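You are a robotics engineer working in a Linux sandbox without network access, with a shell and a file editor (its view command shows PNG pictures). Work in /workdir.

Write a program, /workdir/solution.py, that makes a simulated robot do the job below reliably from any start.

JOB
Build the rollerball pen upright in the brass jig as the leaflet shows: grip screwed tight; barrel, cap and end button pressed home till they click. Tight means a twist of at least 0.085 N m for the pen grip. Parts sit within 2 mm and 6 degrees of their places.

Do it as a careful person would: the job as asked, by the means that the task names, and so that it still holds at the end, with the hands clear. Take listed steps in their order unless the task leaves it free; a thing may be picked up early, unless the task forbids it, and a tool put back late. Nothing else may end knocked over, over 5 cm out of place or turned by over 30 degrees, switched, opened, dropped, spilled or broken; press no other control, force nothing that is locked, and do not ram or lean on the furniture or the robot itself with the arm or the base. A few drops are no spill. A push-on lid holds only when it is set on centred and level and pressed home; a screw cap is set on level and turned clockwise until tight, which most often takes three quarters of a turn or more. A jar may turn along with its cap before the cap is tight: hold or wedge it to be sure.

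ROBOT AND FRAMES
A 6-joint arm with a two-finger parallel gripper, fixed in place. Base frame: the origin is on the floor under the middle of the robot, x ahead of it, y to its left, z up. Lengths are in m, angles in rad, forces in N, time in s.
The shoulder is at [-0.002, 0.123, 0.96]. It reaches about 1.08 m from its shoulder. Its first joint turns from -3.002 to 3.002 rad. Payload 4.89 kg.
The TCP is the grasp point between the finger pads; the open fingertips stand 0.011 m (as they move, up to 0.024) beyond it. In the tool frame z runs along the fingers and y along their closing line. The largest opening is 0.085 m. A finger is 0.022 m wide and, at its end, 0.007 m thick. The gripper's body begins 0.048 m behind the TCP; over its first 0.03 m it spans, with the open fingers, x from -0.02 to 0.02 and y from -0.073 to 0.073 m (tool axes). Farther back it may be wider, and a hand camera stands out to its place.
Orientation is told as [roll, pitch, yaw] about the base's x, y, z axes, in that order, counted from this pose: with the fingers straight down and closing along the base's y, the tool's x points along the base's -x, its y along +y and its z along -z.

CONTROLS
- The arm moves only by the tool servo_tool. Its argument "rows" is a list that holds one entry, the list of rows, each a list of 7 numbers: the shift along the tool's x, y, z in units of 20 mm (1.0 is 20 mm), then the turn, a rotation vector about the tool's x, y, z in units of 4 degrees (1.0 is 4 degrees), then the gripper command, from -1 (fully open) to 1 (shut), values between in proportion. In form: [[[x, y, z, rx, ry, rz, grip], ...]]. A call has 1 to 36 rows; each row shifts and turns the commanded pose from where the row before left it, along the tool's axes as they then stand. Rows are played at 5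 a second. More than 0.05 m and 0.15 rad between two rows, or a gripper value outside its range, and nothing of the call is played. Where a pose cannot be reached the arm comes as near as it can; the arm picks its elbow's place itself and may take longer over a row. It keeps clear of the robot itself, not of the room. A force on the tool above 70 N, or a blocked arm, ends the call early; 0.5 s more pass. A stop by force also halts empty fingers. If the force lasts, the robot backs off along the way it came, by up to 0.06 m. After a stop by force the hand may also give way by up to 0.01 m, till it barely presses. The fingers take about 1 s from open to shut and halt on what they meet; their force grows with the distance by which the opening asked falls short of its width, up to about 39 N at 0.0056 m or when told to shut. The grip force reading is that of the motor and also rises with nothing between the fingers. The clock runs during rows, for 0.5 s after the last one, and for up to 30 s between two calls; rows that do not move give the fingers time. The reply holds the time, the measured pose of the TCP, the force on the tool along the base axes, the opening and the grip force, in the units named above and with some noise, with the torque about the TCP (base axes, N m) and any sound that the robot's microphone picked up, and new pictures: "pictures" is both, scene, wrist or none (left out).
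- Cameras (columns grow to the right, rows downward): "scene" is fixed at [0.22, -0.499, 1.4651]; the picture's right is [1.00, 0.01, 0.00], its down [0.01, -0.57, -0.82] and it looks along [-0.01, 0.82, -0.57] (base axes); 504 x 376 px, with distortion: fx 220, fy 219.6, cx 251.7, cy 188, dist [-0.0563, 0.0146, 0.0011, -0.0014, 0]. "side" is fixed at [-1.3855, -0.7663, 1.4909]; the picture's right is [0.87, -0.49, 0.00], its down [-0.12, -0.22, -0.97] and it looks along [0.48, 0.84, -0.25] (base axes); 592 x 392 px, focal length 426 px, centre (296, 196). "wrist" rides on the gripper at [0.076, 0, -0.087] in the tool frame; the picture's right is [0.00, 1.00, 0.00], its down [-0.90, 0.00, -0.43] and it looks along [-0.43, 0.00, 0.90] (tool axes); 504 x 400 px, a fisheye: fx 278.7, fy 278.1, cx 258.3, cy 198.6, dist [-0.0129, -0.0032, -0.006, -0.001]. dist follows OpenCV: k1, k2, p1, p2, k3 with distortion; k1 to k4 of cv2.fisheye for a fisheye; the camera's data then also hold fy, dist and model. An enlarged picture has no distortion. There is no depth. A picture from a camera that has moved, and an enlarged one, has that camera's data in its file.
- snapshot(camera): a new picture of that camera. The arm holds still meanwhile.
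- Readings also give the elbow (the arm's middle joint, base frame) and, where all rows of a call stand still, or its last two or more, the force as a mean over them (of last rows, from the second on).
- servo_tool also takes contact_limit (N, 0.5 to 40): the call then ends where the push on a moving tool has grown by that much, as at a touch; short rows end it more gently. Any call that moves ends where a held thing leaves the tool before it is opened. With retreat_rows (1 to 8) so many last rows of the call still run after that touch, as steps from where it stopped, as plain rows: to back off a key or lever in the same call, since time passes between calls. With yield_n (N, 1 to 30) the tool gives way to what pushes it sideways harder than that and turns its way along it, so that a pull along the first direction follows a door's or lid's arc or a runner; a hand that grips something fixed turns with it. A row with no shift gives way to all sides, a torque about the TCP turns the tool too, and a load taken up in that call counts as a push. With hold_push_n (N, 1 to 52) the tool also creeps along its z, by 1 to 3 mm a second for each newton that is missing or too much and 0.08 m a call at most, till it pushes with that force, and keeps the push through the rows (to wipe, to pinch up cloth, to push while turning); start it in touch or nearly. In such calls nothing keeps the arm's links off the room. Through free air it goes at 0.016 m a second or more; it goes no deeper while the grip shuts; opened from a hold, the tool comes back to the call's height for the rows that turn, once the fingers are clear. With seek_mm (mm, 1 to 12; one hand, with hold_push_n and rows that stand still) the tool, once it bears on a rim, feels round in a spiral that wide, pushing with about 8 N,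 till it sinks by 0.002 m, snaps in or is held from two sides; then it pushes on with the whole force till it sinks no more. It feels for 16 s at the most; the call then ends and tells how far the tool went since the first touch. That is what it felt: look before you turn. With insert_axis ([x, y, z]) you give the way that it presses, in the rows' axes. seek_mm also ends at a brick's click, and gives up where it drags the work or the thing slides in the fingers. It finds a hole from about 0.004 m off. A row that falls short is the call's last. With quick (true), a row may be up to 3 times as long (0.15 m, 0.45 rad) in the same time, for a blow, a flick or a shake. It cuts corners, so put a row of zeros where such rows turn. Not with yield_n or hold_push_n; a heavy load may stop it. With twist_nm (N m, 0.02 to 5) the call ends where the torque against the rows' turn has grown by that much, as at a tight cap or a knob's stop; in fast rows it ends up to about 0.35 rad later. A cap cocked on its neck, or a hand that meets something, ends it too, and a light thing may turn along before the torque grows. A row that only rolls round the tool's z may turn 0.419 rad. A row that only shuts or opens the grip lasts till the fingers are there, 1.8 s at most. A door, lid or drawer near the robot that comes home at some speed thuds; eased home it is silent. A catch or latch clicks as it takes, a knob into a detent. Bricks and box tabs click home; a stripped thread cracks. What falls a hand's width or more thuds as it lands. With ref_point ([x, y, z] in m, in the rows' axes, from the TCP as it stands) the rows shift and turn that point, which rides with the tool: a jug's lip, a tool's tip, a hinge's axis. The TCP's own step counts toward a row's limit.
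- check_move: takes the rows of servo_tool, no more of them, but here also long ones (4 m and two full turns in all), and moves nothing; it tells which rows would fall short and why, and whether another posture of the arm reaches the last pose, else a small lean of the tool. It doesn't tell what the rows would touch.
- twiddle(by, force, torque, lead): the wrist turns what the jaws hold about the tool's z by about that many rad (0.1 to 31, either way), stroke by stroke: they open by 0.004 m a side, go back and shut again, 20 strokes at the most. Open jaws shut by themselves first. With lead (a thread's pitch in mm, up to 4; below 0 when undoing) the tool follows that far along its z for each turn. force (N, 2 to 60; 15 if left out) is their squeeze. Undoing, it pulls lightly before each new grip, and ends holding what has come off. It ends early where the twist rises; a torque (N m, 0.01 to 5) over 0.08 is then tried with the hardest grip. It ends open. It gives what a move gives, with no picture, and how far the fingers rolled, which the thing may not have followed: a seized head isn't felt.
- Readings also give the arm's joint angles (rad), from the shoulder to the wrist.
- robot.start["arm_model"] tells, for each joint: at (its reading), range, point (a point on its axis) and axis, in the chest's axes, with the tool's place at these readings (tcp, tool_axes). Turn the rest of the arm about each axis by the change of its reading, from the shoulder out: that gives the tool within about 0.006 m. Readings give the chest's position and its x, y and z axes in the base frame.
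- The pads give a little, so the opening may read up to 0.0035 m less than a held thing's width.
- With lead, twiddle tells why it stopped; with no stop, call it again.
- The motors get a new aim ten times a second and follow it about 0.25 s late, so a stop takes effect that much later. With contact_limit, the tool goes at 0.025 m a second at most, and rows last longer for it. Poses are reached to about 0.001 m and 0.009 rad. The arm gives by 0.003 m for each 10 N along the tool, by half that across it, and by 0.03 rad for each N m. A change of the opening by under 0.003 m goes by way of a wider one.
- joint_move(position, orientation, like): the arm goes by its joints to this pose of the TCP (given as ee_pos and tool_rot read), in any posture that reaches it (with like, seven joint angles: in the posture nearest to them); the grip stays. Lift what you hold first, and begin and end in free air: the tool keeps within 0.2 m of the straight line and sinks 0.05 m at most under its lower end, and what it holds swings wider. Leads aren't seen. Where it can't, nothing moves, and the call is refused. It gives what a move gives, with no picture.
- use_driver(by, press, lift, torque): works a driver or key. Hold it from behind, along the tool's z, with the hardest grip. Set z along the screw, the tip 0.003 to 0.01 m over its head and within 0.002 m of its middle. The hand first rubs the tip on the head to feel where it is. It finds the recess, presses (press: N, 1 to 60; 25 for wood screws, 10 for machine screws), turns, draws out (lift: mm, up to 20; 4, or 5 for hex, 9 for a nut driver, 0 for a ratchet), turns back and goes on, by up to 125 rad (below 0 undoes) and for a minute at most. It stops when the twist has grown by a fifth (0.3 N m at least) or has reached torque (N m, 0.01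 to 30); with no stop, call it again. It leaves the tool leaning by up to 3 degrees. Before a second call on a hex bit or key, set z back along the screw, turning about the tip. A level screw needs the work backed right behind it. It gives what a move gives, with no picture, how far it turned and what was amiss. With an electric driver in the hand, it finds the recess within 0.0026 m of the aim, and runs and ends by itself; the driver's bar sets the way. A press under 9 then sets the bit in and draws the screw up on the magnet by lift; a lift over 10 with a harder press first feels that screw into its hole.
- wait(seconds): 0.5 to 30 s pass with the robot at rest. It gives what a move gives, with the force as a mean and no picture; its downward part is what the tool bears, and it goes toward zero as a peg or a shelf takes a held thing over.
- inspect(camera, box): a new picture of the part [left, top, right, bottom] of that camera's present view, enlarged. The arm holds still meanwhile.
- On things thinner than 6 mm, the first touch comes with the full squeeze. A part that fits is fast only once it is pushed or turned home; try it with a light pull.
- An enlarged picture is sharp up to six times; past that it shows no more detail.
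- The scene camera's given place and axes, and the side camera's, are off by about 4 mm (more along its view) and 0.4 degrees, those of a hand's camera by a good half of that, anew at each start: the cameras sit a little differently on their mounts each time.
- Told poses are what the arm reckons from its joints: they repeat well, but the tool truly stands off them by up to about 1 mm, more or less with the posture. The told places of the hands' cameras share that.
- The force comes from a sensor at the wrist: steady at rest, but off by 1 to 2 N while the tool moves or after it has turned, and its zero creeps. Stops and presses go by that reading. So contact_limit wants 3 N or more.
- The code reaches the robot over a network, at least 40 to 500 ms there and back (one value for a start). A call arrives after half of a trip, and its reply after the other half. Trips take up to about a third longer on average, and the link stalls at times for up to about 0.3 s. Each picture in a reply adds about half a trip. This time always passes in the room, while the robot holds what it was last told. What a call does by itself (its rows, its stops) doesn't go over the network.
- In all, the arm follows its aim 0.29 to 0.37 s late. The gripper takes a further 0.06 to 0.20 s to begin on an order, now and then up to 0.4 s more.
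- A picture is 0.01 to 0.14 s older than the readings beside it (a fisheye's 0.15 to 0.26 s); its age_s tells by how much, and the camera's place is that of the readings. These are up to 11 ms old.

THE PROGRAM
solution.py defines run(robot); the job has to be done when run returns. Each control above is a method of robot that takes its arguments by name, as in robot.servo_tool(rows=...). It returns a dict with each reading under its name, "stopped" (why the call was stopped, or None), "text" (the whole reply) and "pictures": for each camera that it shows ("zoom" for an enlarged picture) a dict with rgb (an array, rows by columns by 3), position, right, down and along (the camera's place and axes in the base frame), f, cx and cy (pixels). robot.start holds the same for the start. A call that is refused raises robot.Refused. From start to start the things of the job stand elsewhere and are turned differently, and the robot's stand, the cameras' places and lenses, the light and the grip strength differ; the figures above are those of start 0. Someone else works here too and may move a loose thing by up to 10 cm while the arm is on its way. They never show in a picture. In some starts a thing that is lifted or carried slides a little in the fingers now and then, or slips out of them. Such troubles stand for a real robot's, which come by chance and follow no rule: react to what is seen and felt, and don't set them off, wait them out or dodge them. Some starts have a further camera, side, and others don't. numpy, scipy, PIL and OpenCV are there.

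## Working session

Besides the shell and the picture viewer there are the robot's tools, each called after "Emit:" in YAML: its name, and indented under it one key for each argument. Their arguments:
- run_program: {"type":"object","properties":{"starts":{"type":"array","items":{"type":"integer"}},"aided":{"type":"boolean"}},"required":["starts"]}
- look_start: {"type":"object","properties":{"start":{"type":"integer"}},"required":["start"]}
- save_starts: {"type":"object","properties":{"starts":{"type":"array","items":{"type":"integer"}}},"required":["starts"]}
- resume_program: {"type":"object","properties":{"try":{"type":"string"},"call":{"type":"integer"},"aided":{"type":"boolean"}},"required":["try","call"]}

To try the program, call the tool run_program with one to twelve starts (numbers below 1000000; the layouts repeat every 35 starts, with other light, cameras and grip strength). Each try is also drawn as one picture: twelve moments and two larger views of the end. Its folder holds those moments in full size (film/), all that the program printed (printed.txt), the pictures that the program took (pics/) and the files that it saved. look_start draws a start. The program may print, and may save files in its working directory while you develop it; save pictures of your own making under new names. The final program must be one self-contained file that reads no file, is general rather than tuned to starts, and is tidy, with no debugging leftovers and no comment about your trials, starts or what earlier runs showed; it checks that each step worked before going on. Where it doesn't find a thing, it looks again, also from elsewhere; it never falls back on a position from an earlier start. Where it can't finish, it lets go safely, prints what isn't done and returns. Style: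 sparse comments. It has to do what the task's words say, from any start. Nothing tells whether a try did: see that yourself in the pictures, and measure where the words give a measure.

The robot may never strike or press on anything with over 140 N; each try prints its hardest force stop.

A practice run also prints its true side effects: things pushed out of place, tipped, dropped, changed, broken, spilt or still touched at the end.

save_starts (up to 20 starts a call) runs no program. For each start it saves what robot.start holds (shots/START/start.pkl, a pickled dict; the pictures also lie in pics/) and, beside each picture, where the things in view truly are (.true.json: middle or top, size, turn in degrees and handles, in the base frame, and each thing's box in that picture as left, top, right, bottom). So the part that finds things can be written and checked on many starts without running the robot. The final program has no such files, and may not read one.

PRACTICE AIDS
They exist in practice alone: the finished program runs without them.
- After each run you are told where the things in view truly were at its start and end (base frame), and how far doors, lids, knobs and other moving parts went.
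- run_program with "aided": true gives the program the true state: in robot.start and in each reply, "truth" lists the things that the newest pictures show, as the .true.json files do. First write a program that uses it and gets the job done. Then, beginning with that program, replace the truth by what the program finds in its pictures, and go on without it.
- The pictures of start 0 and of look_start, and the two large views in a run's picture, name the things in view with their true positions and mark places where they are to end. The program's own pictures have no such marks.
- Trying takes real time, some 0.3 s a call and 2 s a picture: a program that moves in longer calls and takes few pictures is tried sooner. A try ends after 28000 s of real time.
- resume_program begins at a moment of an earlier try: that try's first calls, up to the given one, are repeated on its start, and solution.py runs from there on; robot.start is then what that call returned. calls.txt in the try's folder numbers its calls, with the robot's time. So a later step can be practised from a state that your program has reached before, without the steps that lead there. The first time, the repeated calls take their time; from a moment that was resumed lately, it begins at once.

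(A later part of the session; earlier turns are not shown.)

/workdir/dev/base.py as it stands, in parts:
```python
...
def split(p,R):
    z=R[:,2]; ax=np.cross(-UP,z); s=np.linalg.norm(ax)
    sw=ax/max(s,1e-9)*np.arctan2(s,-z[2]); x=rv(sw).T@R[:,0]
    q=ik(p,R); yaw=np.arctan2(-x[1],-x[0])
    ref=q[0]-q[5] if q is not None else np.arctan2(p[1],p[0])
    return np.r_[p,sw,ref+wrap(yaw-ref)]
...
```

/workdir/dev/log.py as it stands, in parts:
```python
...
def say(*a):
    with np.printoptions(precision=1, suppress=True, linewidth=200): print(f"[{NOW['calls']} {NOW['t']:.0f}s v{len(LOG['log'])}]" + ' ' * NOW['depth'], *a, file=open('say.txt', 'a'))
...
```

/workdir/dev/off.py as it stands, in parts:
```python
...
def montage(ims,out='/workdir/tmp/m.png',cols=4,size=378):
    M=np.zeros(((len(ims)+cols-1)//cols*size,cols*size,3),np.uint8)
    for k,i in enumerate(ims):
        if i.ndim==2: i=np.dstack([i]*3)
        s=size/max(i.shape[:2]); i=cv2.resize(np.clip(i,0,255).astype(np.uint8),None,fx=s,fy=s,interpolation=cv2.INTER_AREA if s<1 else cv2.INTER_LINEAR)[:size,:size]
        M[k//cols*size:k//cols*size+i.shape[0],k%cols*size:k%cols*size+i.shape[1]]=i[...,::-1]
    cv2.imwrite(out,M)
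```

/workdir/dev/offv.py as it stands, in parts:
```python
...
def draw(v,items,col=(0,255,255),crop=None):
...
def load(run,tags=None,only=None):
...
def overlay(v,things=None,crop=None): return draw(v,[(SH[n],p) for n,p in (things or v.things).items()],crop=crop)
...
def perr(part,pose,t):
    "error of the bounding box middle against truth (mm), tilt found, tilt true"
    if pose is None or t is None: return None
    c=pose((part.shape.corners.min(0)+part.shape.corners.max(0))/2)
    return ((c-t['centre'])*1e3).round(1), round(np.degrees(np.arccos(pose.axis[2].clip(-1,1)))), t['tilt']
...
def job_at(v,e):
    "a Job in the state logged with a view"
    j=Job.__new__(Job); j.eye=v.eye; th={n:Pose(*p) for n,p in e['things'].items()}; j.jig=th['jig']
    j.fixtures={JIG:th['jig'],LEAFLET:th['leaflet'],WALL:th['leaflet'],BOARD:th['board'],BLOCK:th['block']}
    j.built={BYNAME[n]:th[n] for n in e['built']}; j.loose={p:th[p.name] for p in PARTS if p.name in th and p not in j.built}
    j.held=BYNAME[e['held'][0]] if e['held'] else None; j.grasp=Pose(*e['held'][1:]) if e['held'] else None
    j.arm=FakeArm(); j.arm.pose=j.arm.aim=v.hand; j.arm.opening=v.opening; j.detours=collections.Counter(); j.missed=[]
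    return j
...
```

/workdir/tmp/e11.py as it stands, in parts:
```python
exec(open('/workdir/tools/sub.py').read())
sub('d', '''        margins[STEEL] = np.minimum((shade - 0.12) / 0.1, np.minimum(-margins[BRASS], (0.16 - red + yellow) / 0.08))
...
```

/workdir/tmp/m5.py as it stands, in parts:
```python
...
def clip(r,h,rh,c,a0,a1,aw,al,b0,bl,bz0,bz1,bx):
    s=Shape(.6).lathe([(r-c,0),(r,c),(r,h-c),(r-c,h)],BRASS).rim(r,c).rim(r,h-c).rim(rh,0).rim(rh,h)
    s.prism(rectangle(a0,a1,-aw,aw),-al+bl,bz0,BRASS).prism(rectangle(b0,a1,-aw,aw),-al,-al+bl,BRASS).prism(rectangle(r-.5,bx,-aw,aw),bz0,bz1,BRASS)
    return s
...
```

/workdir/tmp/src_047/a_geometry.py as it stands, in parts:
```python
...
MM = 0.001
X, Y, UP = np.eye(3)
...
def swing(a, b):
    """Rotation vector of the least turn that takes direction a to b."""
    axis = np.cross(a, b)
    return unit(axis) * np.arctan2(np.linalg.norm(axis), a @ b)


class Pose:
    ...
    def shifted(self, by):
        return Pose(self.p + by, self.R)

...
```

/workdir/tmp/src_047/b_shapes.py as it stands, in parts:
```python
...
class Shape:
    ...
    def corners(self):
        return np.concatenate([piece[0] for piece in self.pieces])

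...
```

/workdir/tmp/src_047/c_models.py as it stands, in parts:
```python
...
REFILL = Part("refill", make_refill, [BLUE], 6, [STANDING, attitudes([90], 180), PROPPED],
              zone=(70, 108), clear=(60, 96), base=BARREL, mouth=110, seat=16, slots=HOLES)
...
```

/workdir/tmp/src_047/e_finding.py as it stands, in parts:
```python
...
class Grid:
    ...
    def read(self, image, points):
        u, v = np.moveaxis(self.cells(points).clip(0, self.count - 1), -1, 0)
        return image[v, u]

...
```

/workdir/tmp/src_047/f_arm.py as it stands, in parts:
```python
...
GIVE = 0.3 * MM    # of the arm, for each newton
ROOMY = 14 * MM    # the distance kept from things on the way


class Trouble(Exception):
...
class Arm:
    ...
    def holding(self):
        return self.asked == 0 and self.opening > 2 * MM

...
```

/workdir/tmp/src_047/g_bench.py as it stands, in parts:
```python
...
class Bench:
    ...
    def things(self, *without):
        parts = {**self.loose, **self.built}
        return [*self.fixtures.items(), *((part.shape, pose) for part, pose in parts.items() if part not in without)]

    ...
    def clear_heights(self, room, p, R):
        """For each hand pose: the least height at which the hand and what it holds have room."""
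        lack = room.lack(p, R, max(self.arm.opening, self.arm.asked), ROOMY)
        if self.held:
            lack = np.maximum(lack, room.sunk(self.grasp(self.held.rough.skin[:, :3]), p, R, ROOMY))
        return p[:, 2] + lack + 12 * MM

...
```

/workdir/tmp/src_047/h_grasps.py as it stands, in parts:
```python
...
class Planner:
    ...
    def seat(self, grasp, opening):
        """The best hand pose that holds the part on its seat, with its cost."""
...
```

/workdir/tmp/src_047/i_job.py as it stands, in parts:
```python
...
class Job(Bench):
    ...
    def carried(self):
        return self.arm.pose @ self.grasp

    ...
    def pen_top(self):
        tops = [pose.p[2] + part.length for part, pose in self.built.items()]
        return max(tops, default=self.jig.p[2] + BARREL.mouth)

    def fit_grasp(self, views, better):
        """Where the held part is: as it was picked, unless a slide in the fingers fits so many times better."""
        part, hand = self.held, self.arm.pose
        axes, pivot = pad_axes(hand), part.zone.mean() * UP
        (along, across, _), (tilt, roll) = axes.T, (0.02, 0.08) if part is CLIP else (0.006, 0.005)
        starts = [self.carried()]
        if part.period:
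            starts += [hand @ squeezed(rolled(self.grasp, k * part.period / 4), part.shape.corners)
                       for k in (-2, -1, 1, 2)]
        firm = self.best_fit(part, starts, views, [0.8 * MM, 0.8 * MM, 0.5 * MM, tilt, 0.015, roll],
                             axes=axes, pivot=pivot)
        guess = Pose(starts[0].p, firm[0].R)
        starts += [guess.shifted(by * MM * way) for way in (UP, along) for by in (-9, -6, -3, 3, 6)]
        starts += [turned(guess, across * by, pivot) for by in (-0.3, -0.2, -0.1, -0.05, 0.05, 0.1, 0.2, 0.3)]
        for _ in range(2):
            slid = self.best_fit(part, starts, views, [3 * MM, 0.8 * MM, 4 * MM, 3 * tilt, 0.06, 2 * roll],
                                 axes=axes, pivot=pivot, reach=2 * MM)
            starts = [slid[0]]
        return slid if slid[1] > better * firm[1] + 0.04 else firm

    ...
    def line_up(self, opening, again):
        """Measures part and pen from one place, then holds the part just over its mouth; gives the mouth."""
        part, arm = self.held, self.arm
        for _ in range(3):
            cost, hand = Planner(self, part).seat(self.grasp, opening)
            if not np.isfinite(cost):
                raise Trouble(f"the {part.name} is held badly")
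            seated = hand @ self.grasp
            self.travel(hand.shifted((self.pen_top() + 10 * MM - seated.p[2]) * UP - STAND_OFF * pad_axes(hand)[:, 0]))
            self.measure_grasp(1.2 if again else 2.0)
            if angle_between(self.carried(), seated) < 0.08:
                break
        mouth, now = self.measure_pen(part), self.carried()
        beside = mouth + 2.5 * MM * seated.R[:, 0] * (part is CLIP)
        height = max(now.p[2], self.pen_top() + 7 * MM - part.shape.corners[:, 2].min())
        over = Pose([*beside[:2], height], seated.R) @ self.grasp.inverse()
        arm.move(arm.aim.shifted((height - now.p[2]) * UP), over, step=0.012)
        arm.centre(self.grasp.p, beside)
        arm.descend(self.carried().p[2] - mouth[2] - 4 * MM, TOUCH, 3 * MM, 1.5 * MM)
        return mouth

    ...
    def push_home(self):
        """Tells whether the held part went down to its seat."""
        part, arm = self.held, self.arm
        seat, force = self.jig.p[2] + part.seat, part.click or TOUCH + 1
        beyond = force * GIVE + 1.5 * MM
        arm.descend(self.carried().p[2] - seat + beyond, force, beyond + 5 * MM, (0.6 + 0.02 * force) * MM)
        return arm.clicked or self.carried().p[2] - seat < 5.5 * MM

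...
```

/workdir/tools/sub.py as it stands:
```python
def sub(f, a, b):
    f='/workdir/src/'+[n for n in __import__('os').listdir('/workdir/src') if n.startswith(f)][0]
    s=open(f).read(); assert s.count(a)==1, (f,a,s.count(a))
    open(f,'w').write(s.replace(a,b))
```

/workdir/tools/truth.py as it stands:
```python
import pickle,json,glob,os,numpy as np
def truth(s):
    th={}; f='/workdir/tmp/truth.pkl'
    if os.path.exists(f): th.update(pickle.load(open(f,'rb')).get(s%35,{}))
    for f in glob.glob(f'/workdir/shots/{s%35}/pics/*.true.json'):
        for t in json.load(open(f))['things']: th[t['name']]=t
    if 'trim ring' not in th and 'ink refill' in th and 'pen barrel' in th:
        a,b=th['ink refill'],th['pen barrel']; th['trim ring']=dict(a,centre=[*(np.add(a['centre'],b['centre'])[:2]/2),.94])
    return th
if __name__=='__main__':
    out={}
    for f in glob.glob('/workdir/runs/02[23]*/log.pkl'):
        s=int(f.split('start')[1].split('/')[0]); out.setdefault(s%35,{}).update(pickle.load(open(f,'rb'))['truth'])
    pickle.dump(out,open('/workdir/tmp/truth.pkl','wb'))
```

```bash
cd /workdir && head -45 runs/048_start259/say.txt | cut -c1-200; grep -v "  T \[" runs/048_start259/say.txt | tail -48 | cut -c1-170
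```

```text
[1 0s v0]       T [0. 0. 0.] None None | ink refill [0.672, 0.474, 0.967] 0 | pen parts block [0.688, 0.532, 0.922] 0
[1 0s v0] == refill
[1 0s v0]  plan direct 0.97 lean 0 -> 0 open 14.4
[2 247s v0]        T [ 664.4  279.  1088.5] [-0.1, 1.4, 1.3] 0.0144 | ink refill [0.672, 0.474, 0.967] 0 | pen parts block [0.688, 0.532, 0.922] 0
[3 251s v0]        T [ 672.4  474.8 1064.9] [0.4, 0.3, 0.0] 0.0144 | ink refill [0.672, 0.474, 0.967] 0 | pen parts block [0.688, 0.532, 0.922] 0
[4 251s v0]        T [0. 0. 0.] None None | ink refill [0.672, 0.474, 0.967] 0 | pen parts block [0.688, 0.532, 0.922] 0
[4 251s v1]   fit approach q 1.0 moved [ 0.9 -0.3 -0. ] turn [0.2 0.2 0. ] err [ 1.4  0.6 -0.1] tilt 0/0
[5 253s v1]         T [ 673.6  474.9 1065.2] [-0.1, -0.3, 0.0] 0.0144 | ink refill [0.672, 0.474, 0.967] 0 | pen parts block [0.688, 0.532, 0.922] 0
[6 254s v1]         T [ 673.9  473.8 1066. ] [-0.7, 0.7, 0.1] 0.0144 | ink refill [0.672, 0.474, 0.967] 0 | pen parts block [0.688, 0.532, 0.922] 0
[7 255s v1]         T [ 673.5  474.9 1065.9] [-0.6, 0.0, -0.3] 0.0144 | ink refill [0.672, 0.474, 0.967] 0 | pen parts block [0.688, 0.532, 0.922] 0
[8 259s v1]          T [ 673.3  475.  1022.9] [0.5, 0.2, 0.5] 0.0144 | ink refill [0.672, 0.474, 0.967] 0 | pen parts block [0.688, 0.532, 0.922] 0
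[9 261s v1]         T [ 673.3  475.1 1022.9] [0.3, 0.0, 0.8] 0.0058 | ink refill [0.671, 0.475, 0.967] 0 | pen parts block [0.688, 0.532, 0.922] 0
[9 261s v1]  picked w 5.8 miss [-0.2  0.7 -0.7]
[10 263s v1]        T [ 673.2  474.7 1055. ] [0.1, 0.1, 0.3] 0.0026 | ink refill [0.671, 0.474, 0.978] 0 | pen parts block [0.688, 0.532, 0.922] 0
[11 266s v1]  !! MOVED trim ring [0.688, 0.532, 0.94] [0.69, 0.508, 0.94] 0 0 last seen 10
[11 266s v1]  !! MOVED pen parts block [0.688, 0.532, 0.922] [0.69, 0.507, 0.922] 0 0 last seen 10
[11 266s v1]        T [ 697.1  332.7 1137.7] [0.1, -0.2, -0.4] 0.0026 | ink refill [0.699, 0.335, 1.061] 4 | pen parts block [0.69, 0.507, 0.922] 0
[12 266s v1]        T [0. 0. 0.] None None | ink refill [0.699, 0.335, 1.06] 4 | pen parts block [0.69, 0.507, 0.922] 0
[13 266s v2]        T [0. 0. 0.] None None | ink refill [0.699, 0.335, 1.06] 4 | pen parts block [0.69, 0.507, 0.922] 0
[13 266s v3]   fit fit_grasp q 0.26 moved [-0.2  0.8  0. ] turn [ 1.   0.3 -0. ] err [-2.3 -1.7 21.7] tilt 1/4
[13 266s v3]   fit fit_grasp q 0.33 moved [ 1.3  1.3 -9.4] turn [ 1.8 -1.8  0. ] err [-0.8 -1.2 12.4] tilt 2/4
[13 266s v3]   fit fit_grasp q 0.38 moved [-0.   0.  -0.2] turn [ 0.  -0.1 -0. ] err [-0.8 -1.2 12.1] tilt 2/4
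[14 266s v3]         T [0. 0. 0.] None None | ink refill [0.699, 0.335, 1.06] 4 | pen parts block [0.69, 0.507, 0.922] 0
[14 266s v4]   pen off [-0.4  0. ]
[15 270s v4]        T [ 662.1  322.4 1138.6] [0.5, 0.4, -0.5] 0.0019 | ink refill [0.665, 0.323, 1.062] 4 | pen parts block [0.69, 0.507, 0.922] 0
[16 271s v4]        T [ 662.9  322.  1138.6] [0.4, 0.0, -0.6] 0.0019 | ink refill [0.665, 0.323, 1.062] 4 | pen parts block [0.69, 0.507, 0.922] 0
[17 273s v4]         T [ 662.8  321.9 1138.4] [0.2, 0.0, 0.8] 0.0019 | ink refill [0.665, 0.323, 1.061] 4 | pen parts block [0.69, 0.507, 0.922] 0
[17 273s v4]    descend 7.7 3.5 met foot [ -0.6  -0.  121.5] F [0.2, 0.0, 0.8]
[18 274s v4]          T [ 662.6  321.9 1138.4] [-0.5, 0.9, 0.0] 0.0019 | ink refill [0.665, 0.323, 1.061] 4 | pen parts block [0.69, 0.507, 0.922] 0
[18 274s v4]     descend 16.5 3.5 met foot [ -0.8  -0.  121.5] F [-0.5, 0.9, 0.0]
[18 274s v4]  feel_in RAISED Trouble('the refill slipped out')
[19 275s v4]         T [ 662.6  321.9 1138.4] [-0.3, 0.5, 0.0] 0.0198 | ink refill [0.665, 0.323, 1.061] 4 | pen parts block [0.69, 0.507, 0.922] 0
[20 278s v4]         T [ 662.9  322.4 1180.7] [-0.3, 0.4, -0.7] 0.0198 | ink refill [0.665, 0.323, 1.061] 4 | pen parts block [0.69, 0.507, 0.922] 0
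[21 279s v4]         T [ 662.9  322.4 1180.8] [-0.2, 0.4, -0.4] 0.0198 | ink refill [0.665, 0.323, 1.061] 4 | pen parts block [0.69, 0.507, 0.922] 0
[21 279s v4]  empty_hand
[22 282s v4]         T [ 599.3  306.9 1105.1] [1.1, -1.1, -1.6] 0.0198 | ink refill [0.665, 0.323, 1.061] 4 | pen parts block [0.69, 0.507, 0.922] 0
[23 282s v4]         T [0. 0. 0.] None None | ink refill [0.665, 0.323, 1.061] 4 | pen parts block [0.69, 0.507, 0.922] 0
[24 286s v5]         T [ 645.9  260.4 1105.6] [-0.2, 1.4, 0.4] 0.0198 | ink refill [0.665, 0.323, 1.061] 4 | pen parts block [0.69, 0.507, 0.922] 0
[25 286s v5]         T [0. 0. 0.] None None | ink refill [0.665, 0.323, 1.061] 4 | pen parts block [0.69, 0.507, 0.922] 0
[25 286s v6]    fit see_on_pen q 0.09 moved [ 1.5  0.2 13.3] turn [ 0.  -0.2 -0. ] err [ -0.8  -1.  -70.8] tilt 0/4
[26 293s v6]         T [ 618.   368.5 1105.1] [1.3, -2.5, -3.3] 0.0198 | ink refill [0.665, 0.323, 1.061] 4 | pen parts block [0.69, 0.507, 0.922] 0
[27 293s v6]         T [0. 0. 0.] None None | ink refill [0.665, 0.323, 1.061] 4 | pen parts block [0.69, 0.507, 0.922] 0
[28 296s v7]         T [ 601.   339.5 1105.4] [1.3, -1.1, -2.8] 0.0198 | ink refill [0.665, 0.323, 1.061] 4 | pen parts block [0.69, 0.507, 0.922] 0
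[29 296s v7]         T [0. 0. 0.] None None | ink refill [0.665, 0.323, 1.061] 4 | pen parts block [0.69, 0.507, 0.922] 0
[29 296s v8]    fit see_on_pen q 0.13 moved [ 1.1  0.1 16.2] turn [ 0.   0.1 -0. ] err [ -1.1  -1.1 -67.9] tilt 0/4
[18 274s v4]     descend 16.5 3.5 met foot [ -0.8  -0.  121.5] F [-0.5, 0.9, 0.0]
[18 274s v4]  feel_in RAISED Trouble('the refill slipped out')
[21 279s v4]  empty_hand
[25 286s v6]    fit see_on_pen q 0.09 moved [ 1.5  0.2 13.3] turn [ 0.  -0.2 -0. ] err [ -0.8  -1.  -70.8] tilt 0/4
[29 296s v8]    fit see_on_pen q 0.13 moved [ 1.1  0.1 16.2] turn [ 0.   0.1 -0. ] err [ -1.1  -1.1 -67.9] tilt 0/4
[29 296s v8]  on pen None yaw 119.9
[33 304s v10]   examine refill [662.8 321.8 899.4] -> []
[41 321s v14]   examine refill [673.3 474.5 905.4] -> []
[45 329s v16]   examine refill [690.3 259.3 902.4] -> []
[50 338s v18]   examine refill [693.3 389.8 902.4] -> []
[74 397s v30]    examine refill [706.7 589.8 905.4] -> []
[78 404s v32]    examine refill [673.3 474.5 905.4] -> []
[82 414s v34]    examine refill [708.3 305.8 902.4] -> ['refill']
[82 414s v34]   search_everywhere
[82 414s v34]  find_again refill err [-0.5  0.6 -0.3] tilt 90/90
[82 414s v34]  plan DETOUR 0.27 lean 0 -> 0 open 13.0
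[85 424s v35]   fit approach q 0.61 moved [ 2.7 -2.3 -0. ] turn [-0.   0.   2.6] err [ 2.3 -1.7 -0.2] tilt 90/90
[85 424s v35]  plan DETOUR 0.27 lean 0 -> 0 open 13.0
[88 429s v36]   fit approach q 0.83 moved [0.3 0.7 0. ] turn [ 0.  -0.  -0.2] err [ 2.5 -1.1 -0.2] tilt 90/90
[93 438s v36]  pick RAISED Trouble('the fingers missed the refill')
[96 443s v36]  empty_hand
[101 455s v38]   examine refill [711.2 309.1 902.5] -> ['refill']
[101 455s v38]   search_everywhere
[101 455s v38]  find_again refill err [ 1.  -0.5 -0.6] tilt 90/90
[101 455s v38]  plan DETOUR 0.27 lean 0 -> 0 open 13.0
[104 465s v39]   fit approach q 0.74 moved [-0.2 -0.4 -0. ] turn [-0.   0.  -0.3] err [ 0.8 -0.8 -0.3] tilt 90/90
[106 471s v39]  picked w 6.1 miss [0.9 0.  0.4]
[109 481s v39]     descend 30.9 3.5 free foot [-189.  -132.8   21.5] F [0.0, -0.8, 2.5]
[113 487s v39]  put_down
[115 490s v39]  empty_hand
[120 503s v41]   examine refill [473.8 189.  921.8] -> ['refill']
[120 503s v41]   search_everywhere
[120 503s v41]  find_again refill err [ 2.3 -0.3 -0.7] tilt 90/90
[120 503s v41]  plan direct 0.66 lean -45 -> 45 open 14.0
[123 509s v42]   fit approach q 0.83 moved [-1.2  0.9 -0. ] turn [-0.1 -0.   0.1] err [ 1.1  0.6 -0.6] tilt 90/90
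[128 519s v42]  picked w 5.8 miss [-0.2  0.4  0.6]
[132 526s v44]   fit fit_grasp q 0.72 moved [ 1.  -0.1  0.1] turn [-0.  -0.5 -0. ] err [ 1.4 -0.  -0.2] tilt 1/1
[132 526s v44]   fit fit_grasp q 0.73 moved [ 2.5  0.3 -0.5] turn [-0.3  0.3 -0. ] err [ 2.9  0.4 -0.8] tilt 1/1
[132 526s v44]   fit fit_grasp q 0.74 moved [ 0.8  0.2 -0.3] turn [-0.1  0.5 -0. ] err [ 3.7  0.6 -1.2] tilt 1/1
[133 526s v45]   pen off [0.1 0.1]
[136 533s v45]    descend 6.2 3.5 free foot [  0.2  -0.1 113.5] F [0.7, 0.5, 0.6]
[137 537s v45]     descend 8.5 3.5 free foot [ -0.    0.2 104.4] F [-0.7, -0.4, -0.4]
[137 537s v45]  feel_in True
[138 544s v45]     descend 91.2 4.5 met foot [ 0.6  0.  18.3] F [-0.2, -0.2, 0.6]
[145 556s v47]    fit see_on_pen q 0.93 moved [0.4 1.1 0.5] turn [-0.7  0.5 -0. ] err [ 1.2 -0.1  0.4] tilt 1/1
[145 556s v47]  on pen 0.5 yaw -0.0
[147 559s v47] empty_hand
[148 561s v47] end cpu 21
```

```bash
cd /workdir; awk -F'[][ ]+' '$2>=86 && $2<=95' runs/048_start259/say.txt | cut -c1-190; awk '/== barrel/{s=1} /== refill/{exit} s' runs/047_start261/say.txt | cut -c1-175
```

```text
[86 427s v35]        T [663.3 239.4 954.5] [-0.4, 1.0, 1.2] 0.0131 | ink refill [0.676, 0.258, 0.903] 90 | pen parts block [0.69, 0.507, 0.922] 0
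[87 429s v35]        T [676.1 251.4 947.8] [-0.4, 0.2, 1.0] 0.0131 | ink refill [0.676, 0.258, 0.903] 90 | pen parts block [0.69, 0.507, 0.922] 0
[88 429s v35]        T [0. 0. 0.] None None | ink refill [0.676, 0.258, 0.903] 90 | pen parts block [0.69, 0.507, 0.922] 0
[88 429s v36]   fit approach q 0.83 moved [0.3 0.7 0. ] turn [ 0.  -0.  -0.2] err [ 2.5 -1.1 -0.2] tilt 90/90
[89 431s v36]         T [676.5 253.3 948.7] [-0.5, 0.1, 1.3] 0.0131 | ink refill [0.676, 0.258, 0.903] 90 | pen parts block [0.69, 0.507, 0.922] 0
[90 432s v36]         T [675.1 253.2 948.8] [-0.4, 0.8, 0.4] 0.0131 | ink refill [0.676, 0.258, 0.903] 90 | pen parts block [0.69, 0.507, 0.922] 0
[91 434s v36]         T [677.1 253.1 948.3] [-0.7, 0.8, 1.2] 0.0131 | ink refill [0.676, 0.258, 0.903] 90 | pen parts block [0.69, 0.507, 0.922] 0
[92 436s v36]          T [676.5 252.5 926.7] [0.6, -0.2, 0.3] 0.0131 | ink refill [0.676, 0.258, 0.903] 90 | pen parts block [0.69, 0.507, 0.922] 0
[93 438s v36]         T [676.8 252.6 929.8] [-0.5, -0.7, 6.5] 0.0 | ink refill [0.679, 0.257, 0.903] 90 | pen parts block [0.69, 0.507, 0.922] 0
[93 438s v36]  pick RAISED Trouble('the fingers missed the refill')
[94 440s v36]         T [676.9 252.6 929.9] [0.0, 0.2, 0.0] 0.0198 | ink refill [0.679, 0.257, 0.903] 90 | pen parts block [0.69, 0.507, 0.922] 0
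[95 442s v36]         T [676.8 252.7 947.8] [0.3, 0.1, -0.8] 0.0198 | ink refill [0.679, 0.257, 0.903] 90 | pen parts block [0.69, 0.507, 0.922] 0
[81 216s v38] == barrel
[81 216s v38]  plan direct 0.87 lean 18 -> 18 open 22.3
[84 224s v39]   fit approach q 0.57 moved [ 1.  -0.2  0. ] turn [-0.1  0.2 -0.3] 
[89 235s v39]  picked w 14.1 miss [ 0.2 -0.3 -0.7]
[91 241s v39]     * servo_tool  stopped in row 14: the held thing left the tool; the commanded pose is now the measured one [0.2, 0.1, -0.4]
[91 241s v39]  MOVE RAISED a move ended early (stopped in row 14: the held thing left t goal [ 726.5  223.7 1049.5] lean 18 roll -8 easy True miss [-0.2  0.1 -1. ] 0 q [  6.7 
[93 244s v39]  empty_hand
[97 253s v41]   examine barrel [730.4 224.7 899.2] -> []
[105 275s v45]   examine barrel [767.  371.3 905.2] -> []
[109 284s v47]   examine barrel [760.9 268.7 906.2] -> ['barrel']
[109 284s v47]   search_everywhere
[109 284s v47]  find_again barrel 
[109 284s v47]  plan DETOUR 0.24 lean 0 -> 0 open 24.2
[112 294s v48]   fit approach q 0.7 moved [-0.3 -0.3  0.1] turn [-0.7 -0.3  0. ] 
[117 304s v48]  picked w 16.0 miss [-0.1  0.5  0.8]
[121 316s v48]     descend 22.3 3.5 met foot [-150.5  -43.2   25.9] F [0.1, -0.1, 0.2]
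[124 321s v48]  put_down
[127 326s v48]  empty_hand
[131 334s v50]   examine barrel [545.3 172.2 925.1] -> ['barrel']
[131 334s v50]   search_everywhere
[131 334s v50]  find_again barrel 
[131 334s v50]  plan direct 0.45 lean -45 -> 45 open 23.2
[134 343s v51]   fit approach q 0.49 moved [-0.2 -0.5  0. ] turn [-0.3 -0.  -0. ] 
[138 353s v51]  picked w 16.0 miss [0. 0. 1.]
[142 360s v53]   fit fit_grasp q 0.6 moved [ 0.7 -1.2  0.2] turn [ 0.1 -0.7  0.1] 
[142 360s v53]   fit fit_grasp q 0.59 moved [ 2.  -1.5 -0.1] turn [0.4 0.4 0.3] 
[142 360s v53]   fit fit_grasp q 0.57 moved [ 1.  -0.3 -0.4] turn [0.2 0.8 0.1] 
[143 360s v54]   pen off [-0.3 -0.1]
[148 373s v54]    descend 8.4 3.5 free foot [ 0.4 -0.  48.2] F [-0.2, -0.3, -0.1]
[152 382s v54]     descend 8.9 6.6 free foot [ 0.5  0.1 38.4] F [1.3, -1.0, -0.7]
[152 382s v54]  feel_in True
[153 386s v54]     descend 34.5 22 met foot [ 1.3 -0.4 22.7] F [2.0, 0.7, 1.4]
[153 386s v54]  push_home RAISED short
[157 389s v56]   fit fit_grasp q 0.61 moved [ 0.7 -0.2  0.3] turn [-0.1 -0.8  0.1] 
[157 389s v56]   fit fit_grasp q 0.57 moved [ 2.6 -0.7 -0.8] turn [ 0.1 -0.   0.2] 
[157 389s v56]   fit fit_grasp q 0.55 moved [ 1.1 -0.3 -0.5] turn [0.2 0.7 0.1] 
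[158 389s v57]   pen off [-0.2 -0.2]
[161 399s v57]    descend 5.3 3.5 free foot [-0.3 -0.9 48.1] F [-0.1, 0.3, 0.2]
[163 404s v57]     descend 8.9 6.6 free foot [ 0.3 -0.3 39.5] F [1.1, 0.1, 0.2]
[163 404s v57]  feel_in True
[164 408s v57]     descend 35.6 22 met foot [ 1.3 -0.2 22.9] F [1.1, -0.6, 1.0]
[164 408s v57]  push_home RAISED short
[168 412s v59]   fit fit_grasp q 0.59 moved [ 1.3 -0.2  0.3] turn [-0.5 -1.2  0.1] 
[168 412s v59]   fit fit_grasp q 0.58 moved [ 1.9 -0.3  0. ] turn [-0.4 -0.9  0.2] 
[168 412s v59]   fit fit_grasp q 0.56 moved [ 0.9 -0.2 -0.4] turn [0.1 0.5 0.1] 
[169 412s v60]   pen off [ 0.1 -0.1]
[172 422s v60]    descend 5.9 3.5 free foot [ 0.3 -0.2 47.6] F [-0.5, 0.1, 0.1]
[173 425s v60]     descend 8.6 6.6 free foot [ 0.4 -0.4 38.7] F [0.9, -0.4, 0.3]
[173 425s v60]  feel_in True
[174 429s v60]     descend 34.8 22 met foot [ 1.6 -0.2 23.5] F [1.5, 0.1, 0.3]
[174 429s v60]  push_home RAISED short
[177 438s v60]      descend 13.1 3.5 met foot [216.3 129.1   1. ] F [0.6, 0.4, 1.7]
[180 444s v60]   put_down
[182 447s v60]  empty_hand
[187 459s v62]   examine barrel [912.1 344.6 900.2] -> ['barrel']
[187 459s v62]   search_everywhere
[187 459s v62]  find_again barrel 
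[187 459s v62]  plan direct 0.87 lean 18 -> 18 open 22.2
[190 467s v63]   fit approach q 0.53 moved [ 1.1 -0.   0. ] turn [0.  0.1 0. ] 
[195 478s v63]  picked w 14.1 miss [-0.6  0.2  0.1]
[199 483s v65]   fit fit_grasp q 0.64 moved [ 0.6 -0.2  0.5] turn [ 0.3  0.1 -0.1] 
[199 483s v65]   fit fit_grasp q 0.66 moved [-0.4 -0.5  1.5] turn [ 0.5 -0.2 -0.2] 
[199 483s v65]   fit fit_grasp q 0.66 moved [-0.1 -0.   0.1] turn [ 0.  -0.1 -0.1] 
[200 483s v66]   pen off [-0.3 -0. ]
[203 493s v66]    descend 6.2 3.5 free foot [ 0.1 -0.3 47.6] F [-0.1, 0.2, 0.0]
[205 498s v66]     descend 8.6 6.6 free foot [ 0.5 -0.1 41.4] F [2.5, 0.7, 4.0]
[205 498s v66]  feel_in True
[206 504s v66]       * servo_tool heard: snap None [0.0, 2.0, 19.6]
[206 504s v66]     descend 37.5 22 free foot [ 1.   0.2 12.2] F [0.0, 2.0, 19.6]
[214 517s v68]    fit see_on_pen q 0.78 moved [-0.8 -0.3  1. ] turn [ 0.4 -0.8 -0. ] 
[214 517s v68]  on pen 1.0 yaw -0.0
```

```bash
cd /workdir && python3 - <<'EOF'
import glob,re
for f in sorted(glob.glob('runs/0[234]*/say.txt')):
    L=open(f).read().split('\n'); part=''
    for i,l in enumerate(L):
        if '== ' in l: part=l.split('== ')[1]
        if 'picked w' in l:
            for m in L[i+1:i+3]:
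                k=re.search(r'fit fit_grasp q ([\d.]+) moved \[(.*?)\] turn \[(.*?)\] err \[(.*?)\] tilt (\S+)',m)
                if k:
                    e=[float(a)-float(b) for a,b in zip(k[4].split(),k[2].split())]
                    if max(map(abs,e))>3.3: print(f[5:-8],part,m.split(']')[0],'q',k[1],[round(a,1) for a in e],k[5])
                    break
EOF
```

```text
028_start152 clip [368 752s v73 q 0.69 [-3.0, 2.9, -5.0] 0/2
030_start144 clip [436 1073s v120 q 0.06 [10.6, 5.6, -3.0] 0/37
038_start190 end button [434 990s v100 q 0.59 [0.1, -0.5, -4.5] 1/1
```

```bash
cd /workdir && export OMP_NUM_THREADS=1 OPENBLAS_NUM_THREADS=1; cat > tmp/e12.py <<'EOF'
exec(open('/workdir/tools/sub.py').read())
sub('f', '''ROOMY = 14 * MM    # the distance kept from things on the way
''', '''ROOMY = 14 * MM    # the distance kept from things on the way
SLIDE = 21 * MM    # how far a part can slide in the fingers and still be held
''')
sub('f', 'self.opening > 2 * MM', 'self.opening > 1 * MM')
sub('g', 'p, R, ROOMY))\n        return p[:, 2]', 'p, R, ROOMY) + SLIDE)\n        return p[:, 2]')
sub('i', '''for way in (UP, along) for by in (-9, -6, -3, 3, 6)]
''', '''for way in (UP, along) for by in (-9, -6, -3, 3, 6)]
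        starts += [guess.shifted(-by * UP) for by in np.arange(min(SLIDE, part.length / 2), 10 * MM, -3 * MM)]
''')
sub('i', 'self.pen_top() + 7 * MM - part.shape.corners[:, 2].min())', 'self.pen_top() + 4 * MM + SLIDE - part.shape.corners[:, 2].min())')
sub('i', '''"""Tells whether the held part went down to its seat."""''', '''"""Tells whether the held part went down to its seat, or so near it that it can be let go."""''')
sub('i', 'self.carried().p[2] - seat < 5.5 * MM', 'self.carried().p[2] - seat < np.clip(0.45 * (part.mouth - part.seat), 5.5 * MM, 0.014)')
EOF
python3 tmp/e12.py; awk 'length>120' src/*.py; cat > tmp/q6.py <<'EOF'
exec(open('/workdir/dev/off.py').read()); exec(open('/workdir/dev/offv.py').read())
ims=[]
for run,idx in (('047_start259',[45,46]),('048_start259',[1,2])):
    V,D=load(run,only=idx); e=D['log'][idx[0]]; j=job_at(V[0],e); V[0].eye.error=e['error']
    bf=j.best_fit
    def spy(*a,**k):
        r=bf(*a,**k); print(round(r[1],2),((r[0].p-j.carried().p)*1e3).round(1),np.degrees(swing(j.carried().axis,r[0].axis)).round(1),perr(REFILL,r[0],V[0].truth.get('ink refill'))); return r
    j.best_fit=spy
    pose,q=j.fit_grasp(V,2.0); print(run,q)
    ims+=[draw(v,[(REFILL.shape,pose)]) for v in V]
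V,D=load('048_start259',only=[34,35,38])
ims+=[V[0].rgb,overlay(V[1],{'refill':V[1].things['refill']}),V[1].rgb,overlay(V[2],{'refill':V[2].things['refill']})]
montage(ims,cols=4,size=378)
EOF
python3 tmp/q6.py
```

```text
0.3 [-1.8  1.1 -0. ] [ 0.5  0.9 -0. ] None
0.39 [  4.5   3.2 -16.4] [ 1.4 -1.6  0. ] None
0.45 [  4.3   3.1 -15.8] [ 1.4 -1.7  0. ] None
047_start259 0.3025260307647402
0.26 [-0.6  1.9  0. ] [ 1.   0.3 -0. ] (array([-2.3, -1.7, 21.7]), 1, 4)
0.36 [  4.8   3.7 -13.1] [ 1.9 -2.1  0. ] (array([ 0.4, -0.8,  8.5]), 3, 4)
0.41 [  4.7   3.7 -12.8] [ 1.9 -2.2  0. ] (array([ 0.2, -0.9,  8.9]), 3, 4)
048_start259 0.26061906603379437
```

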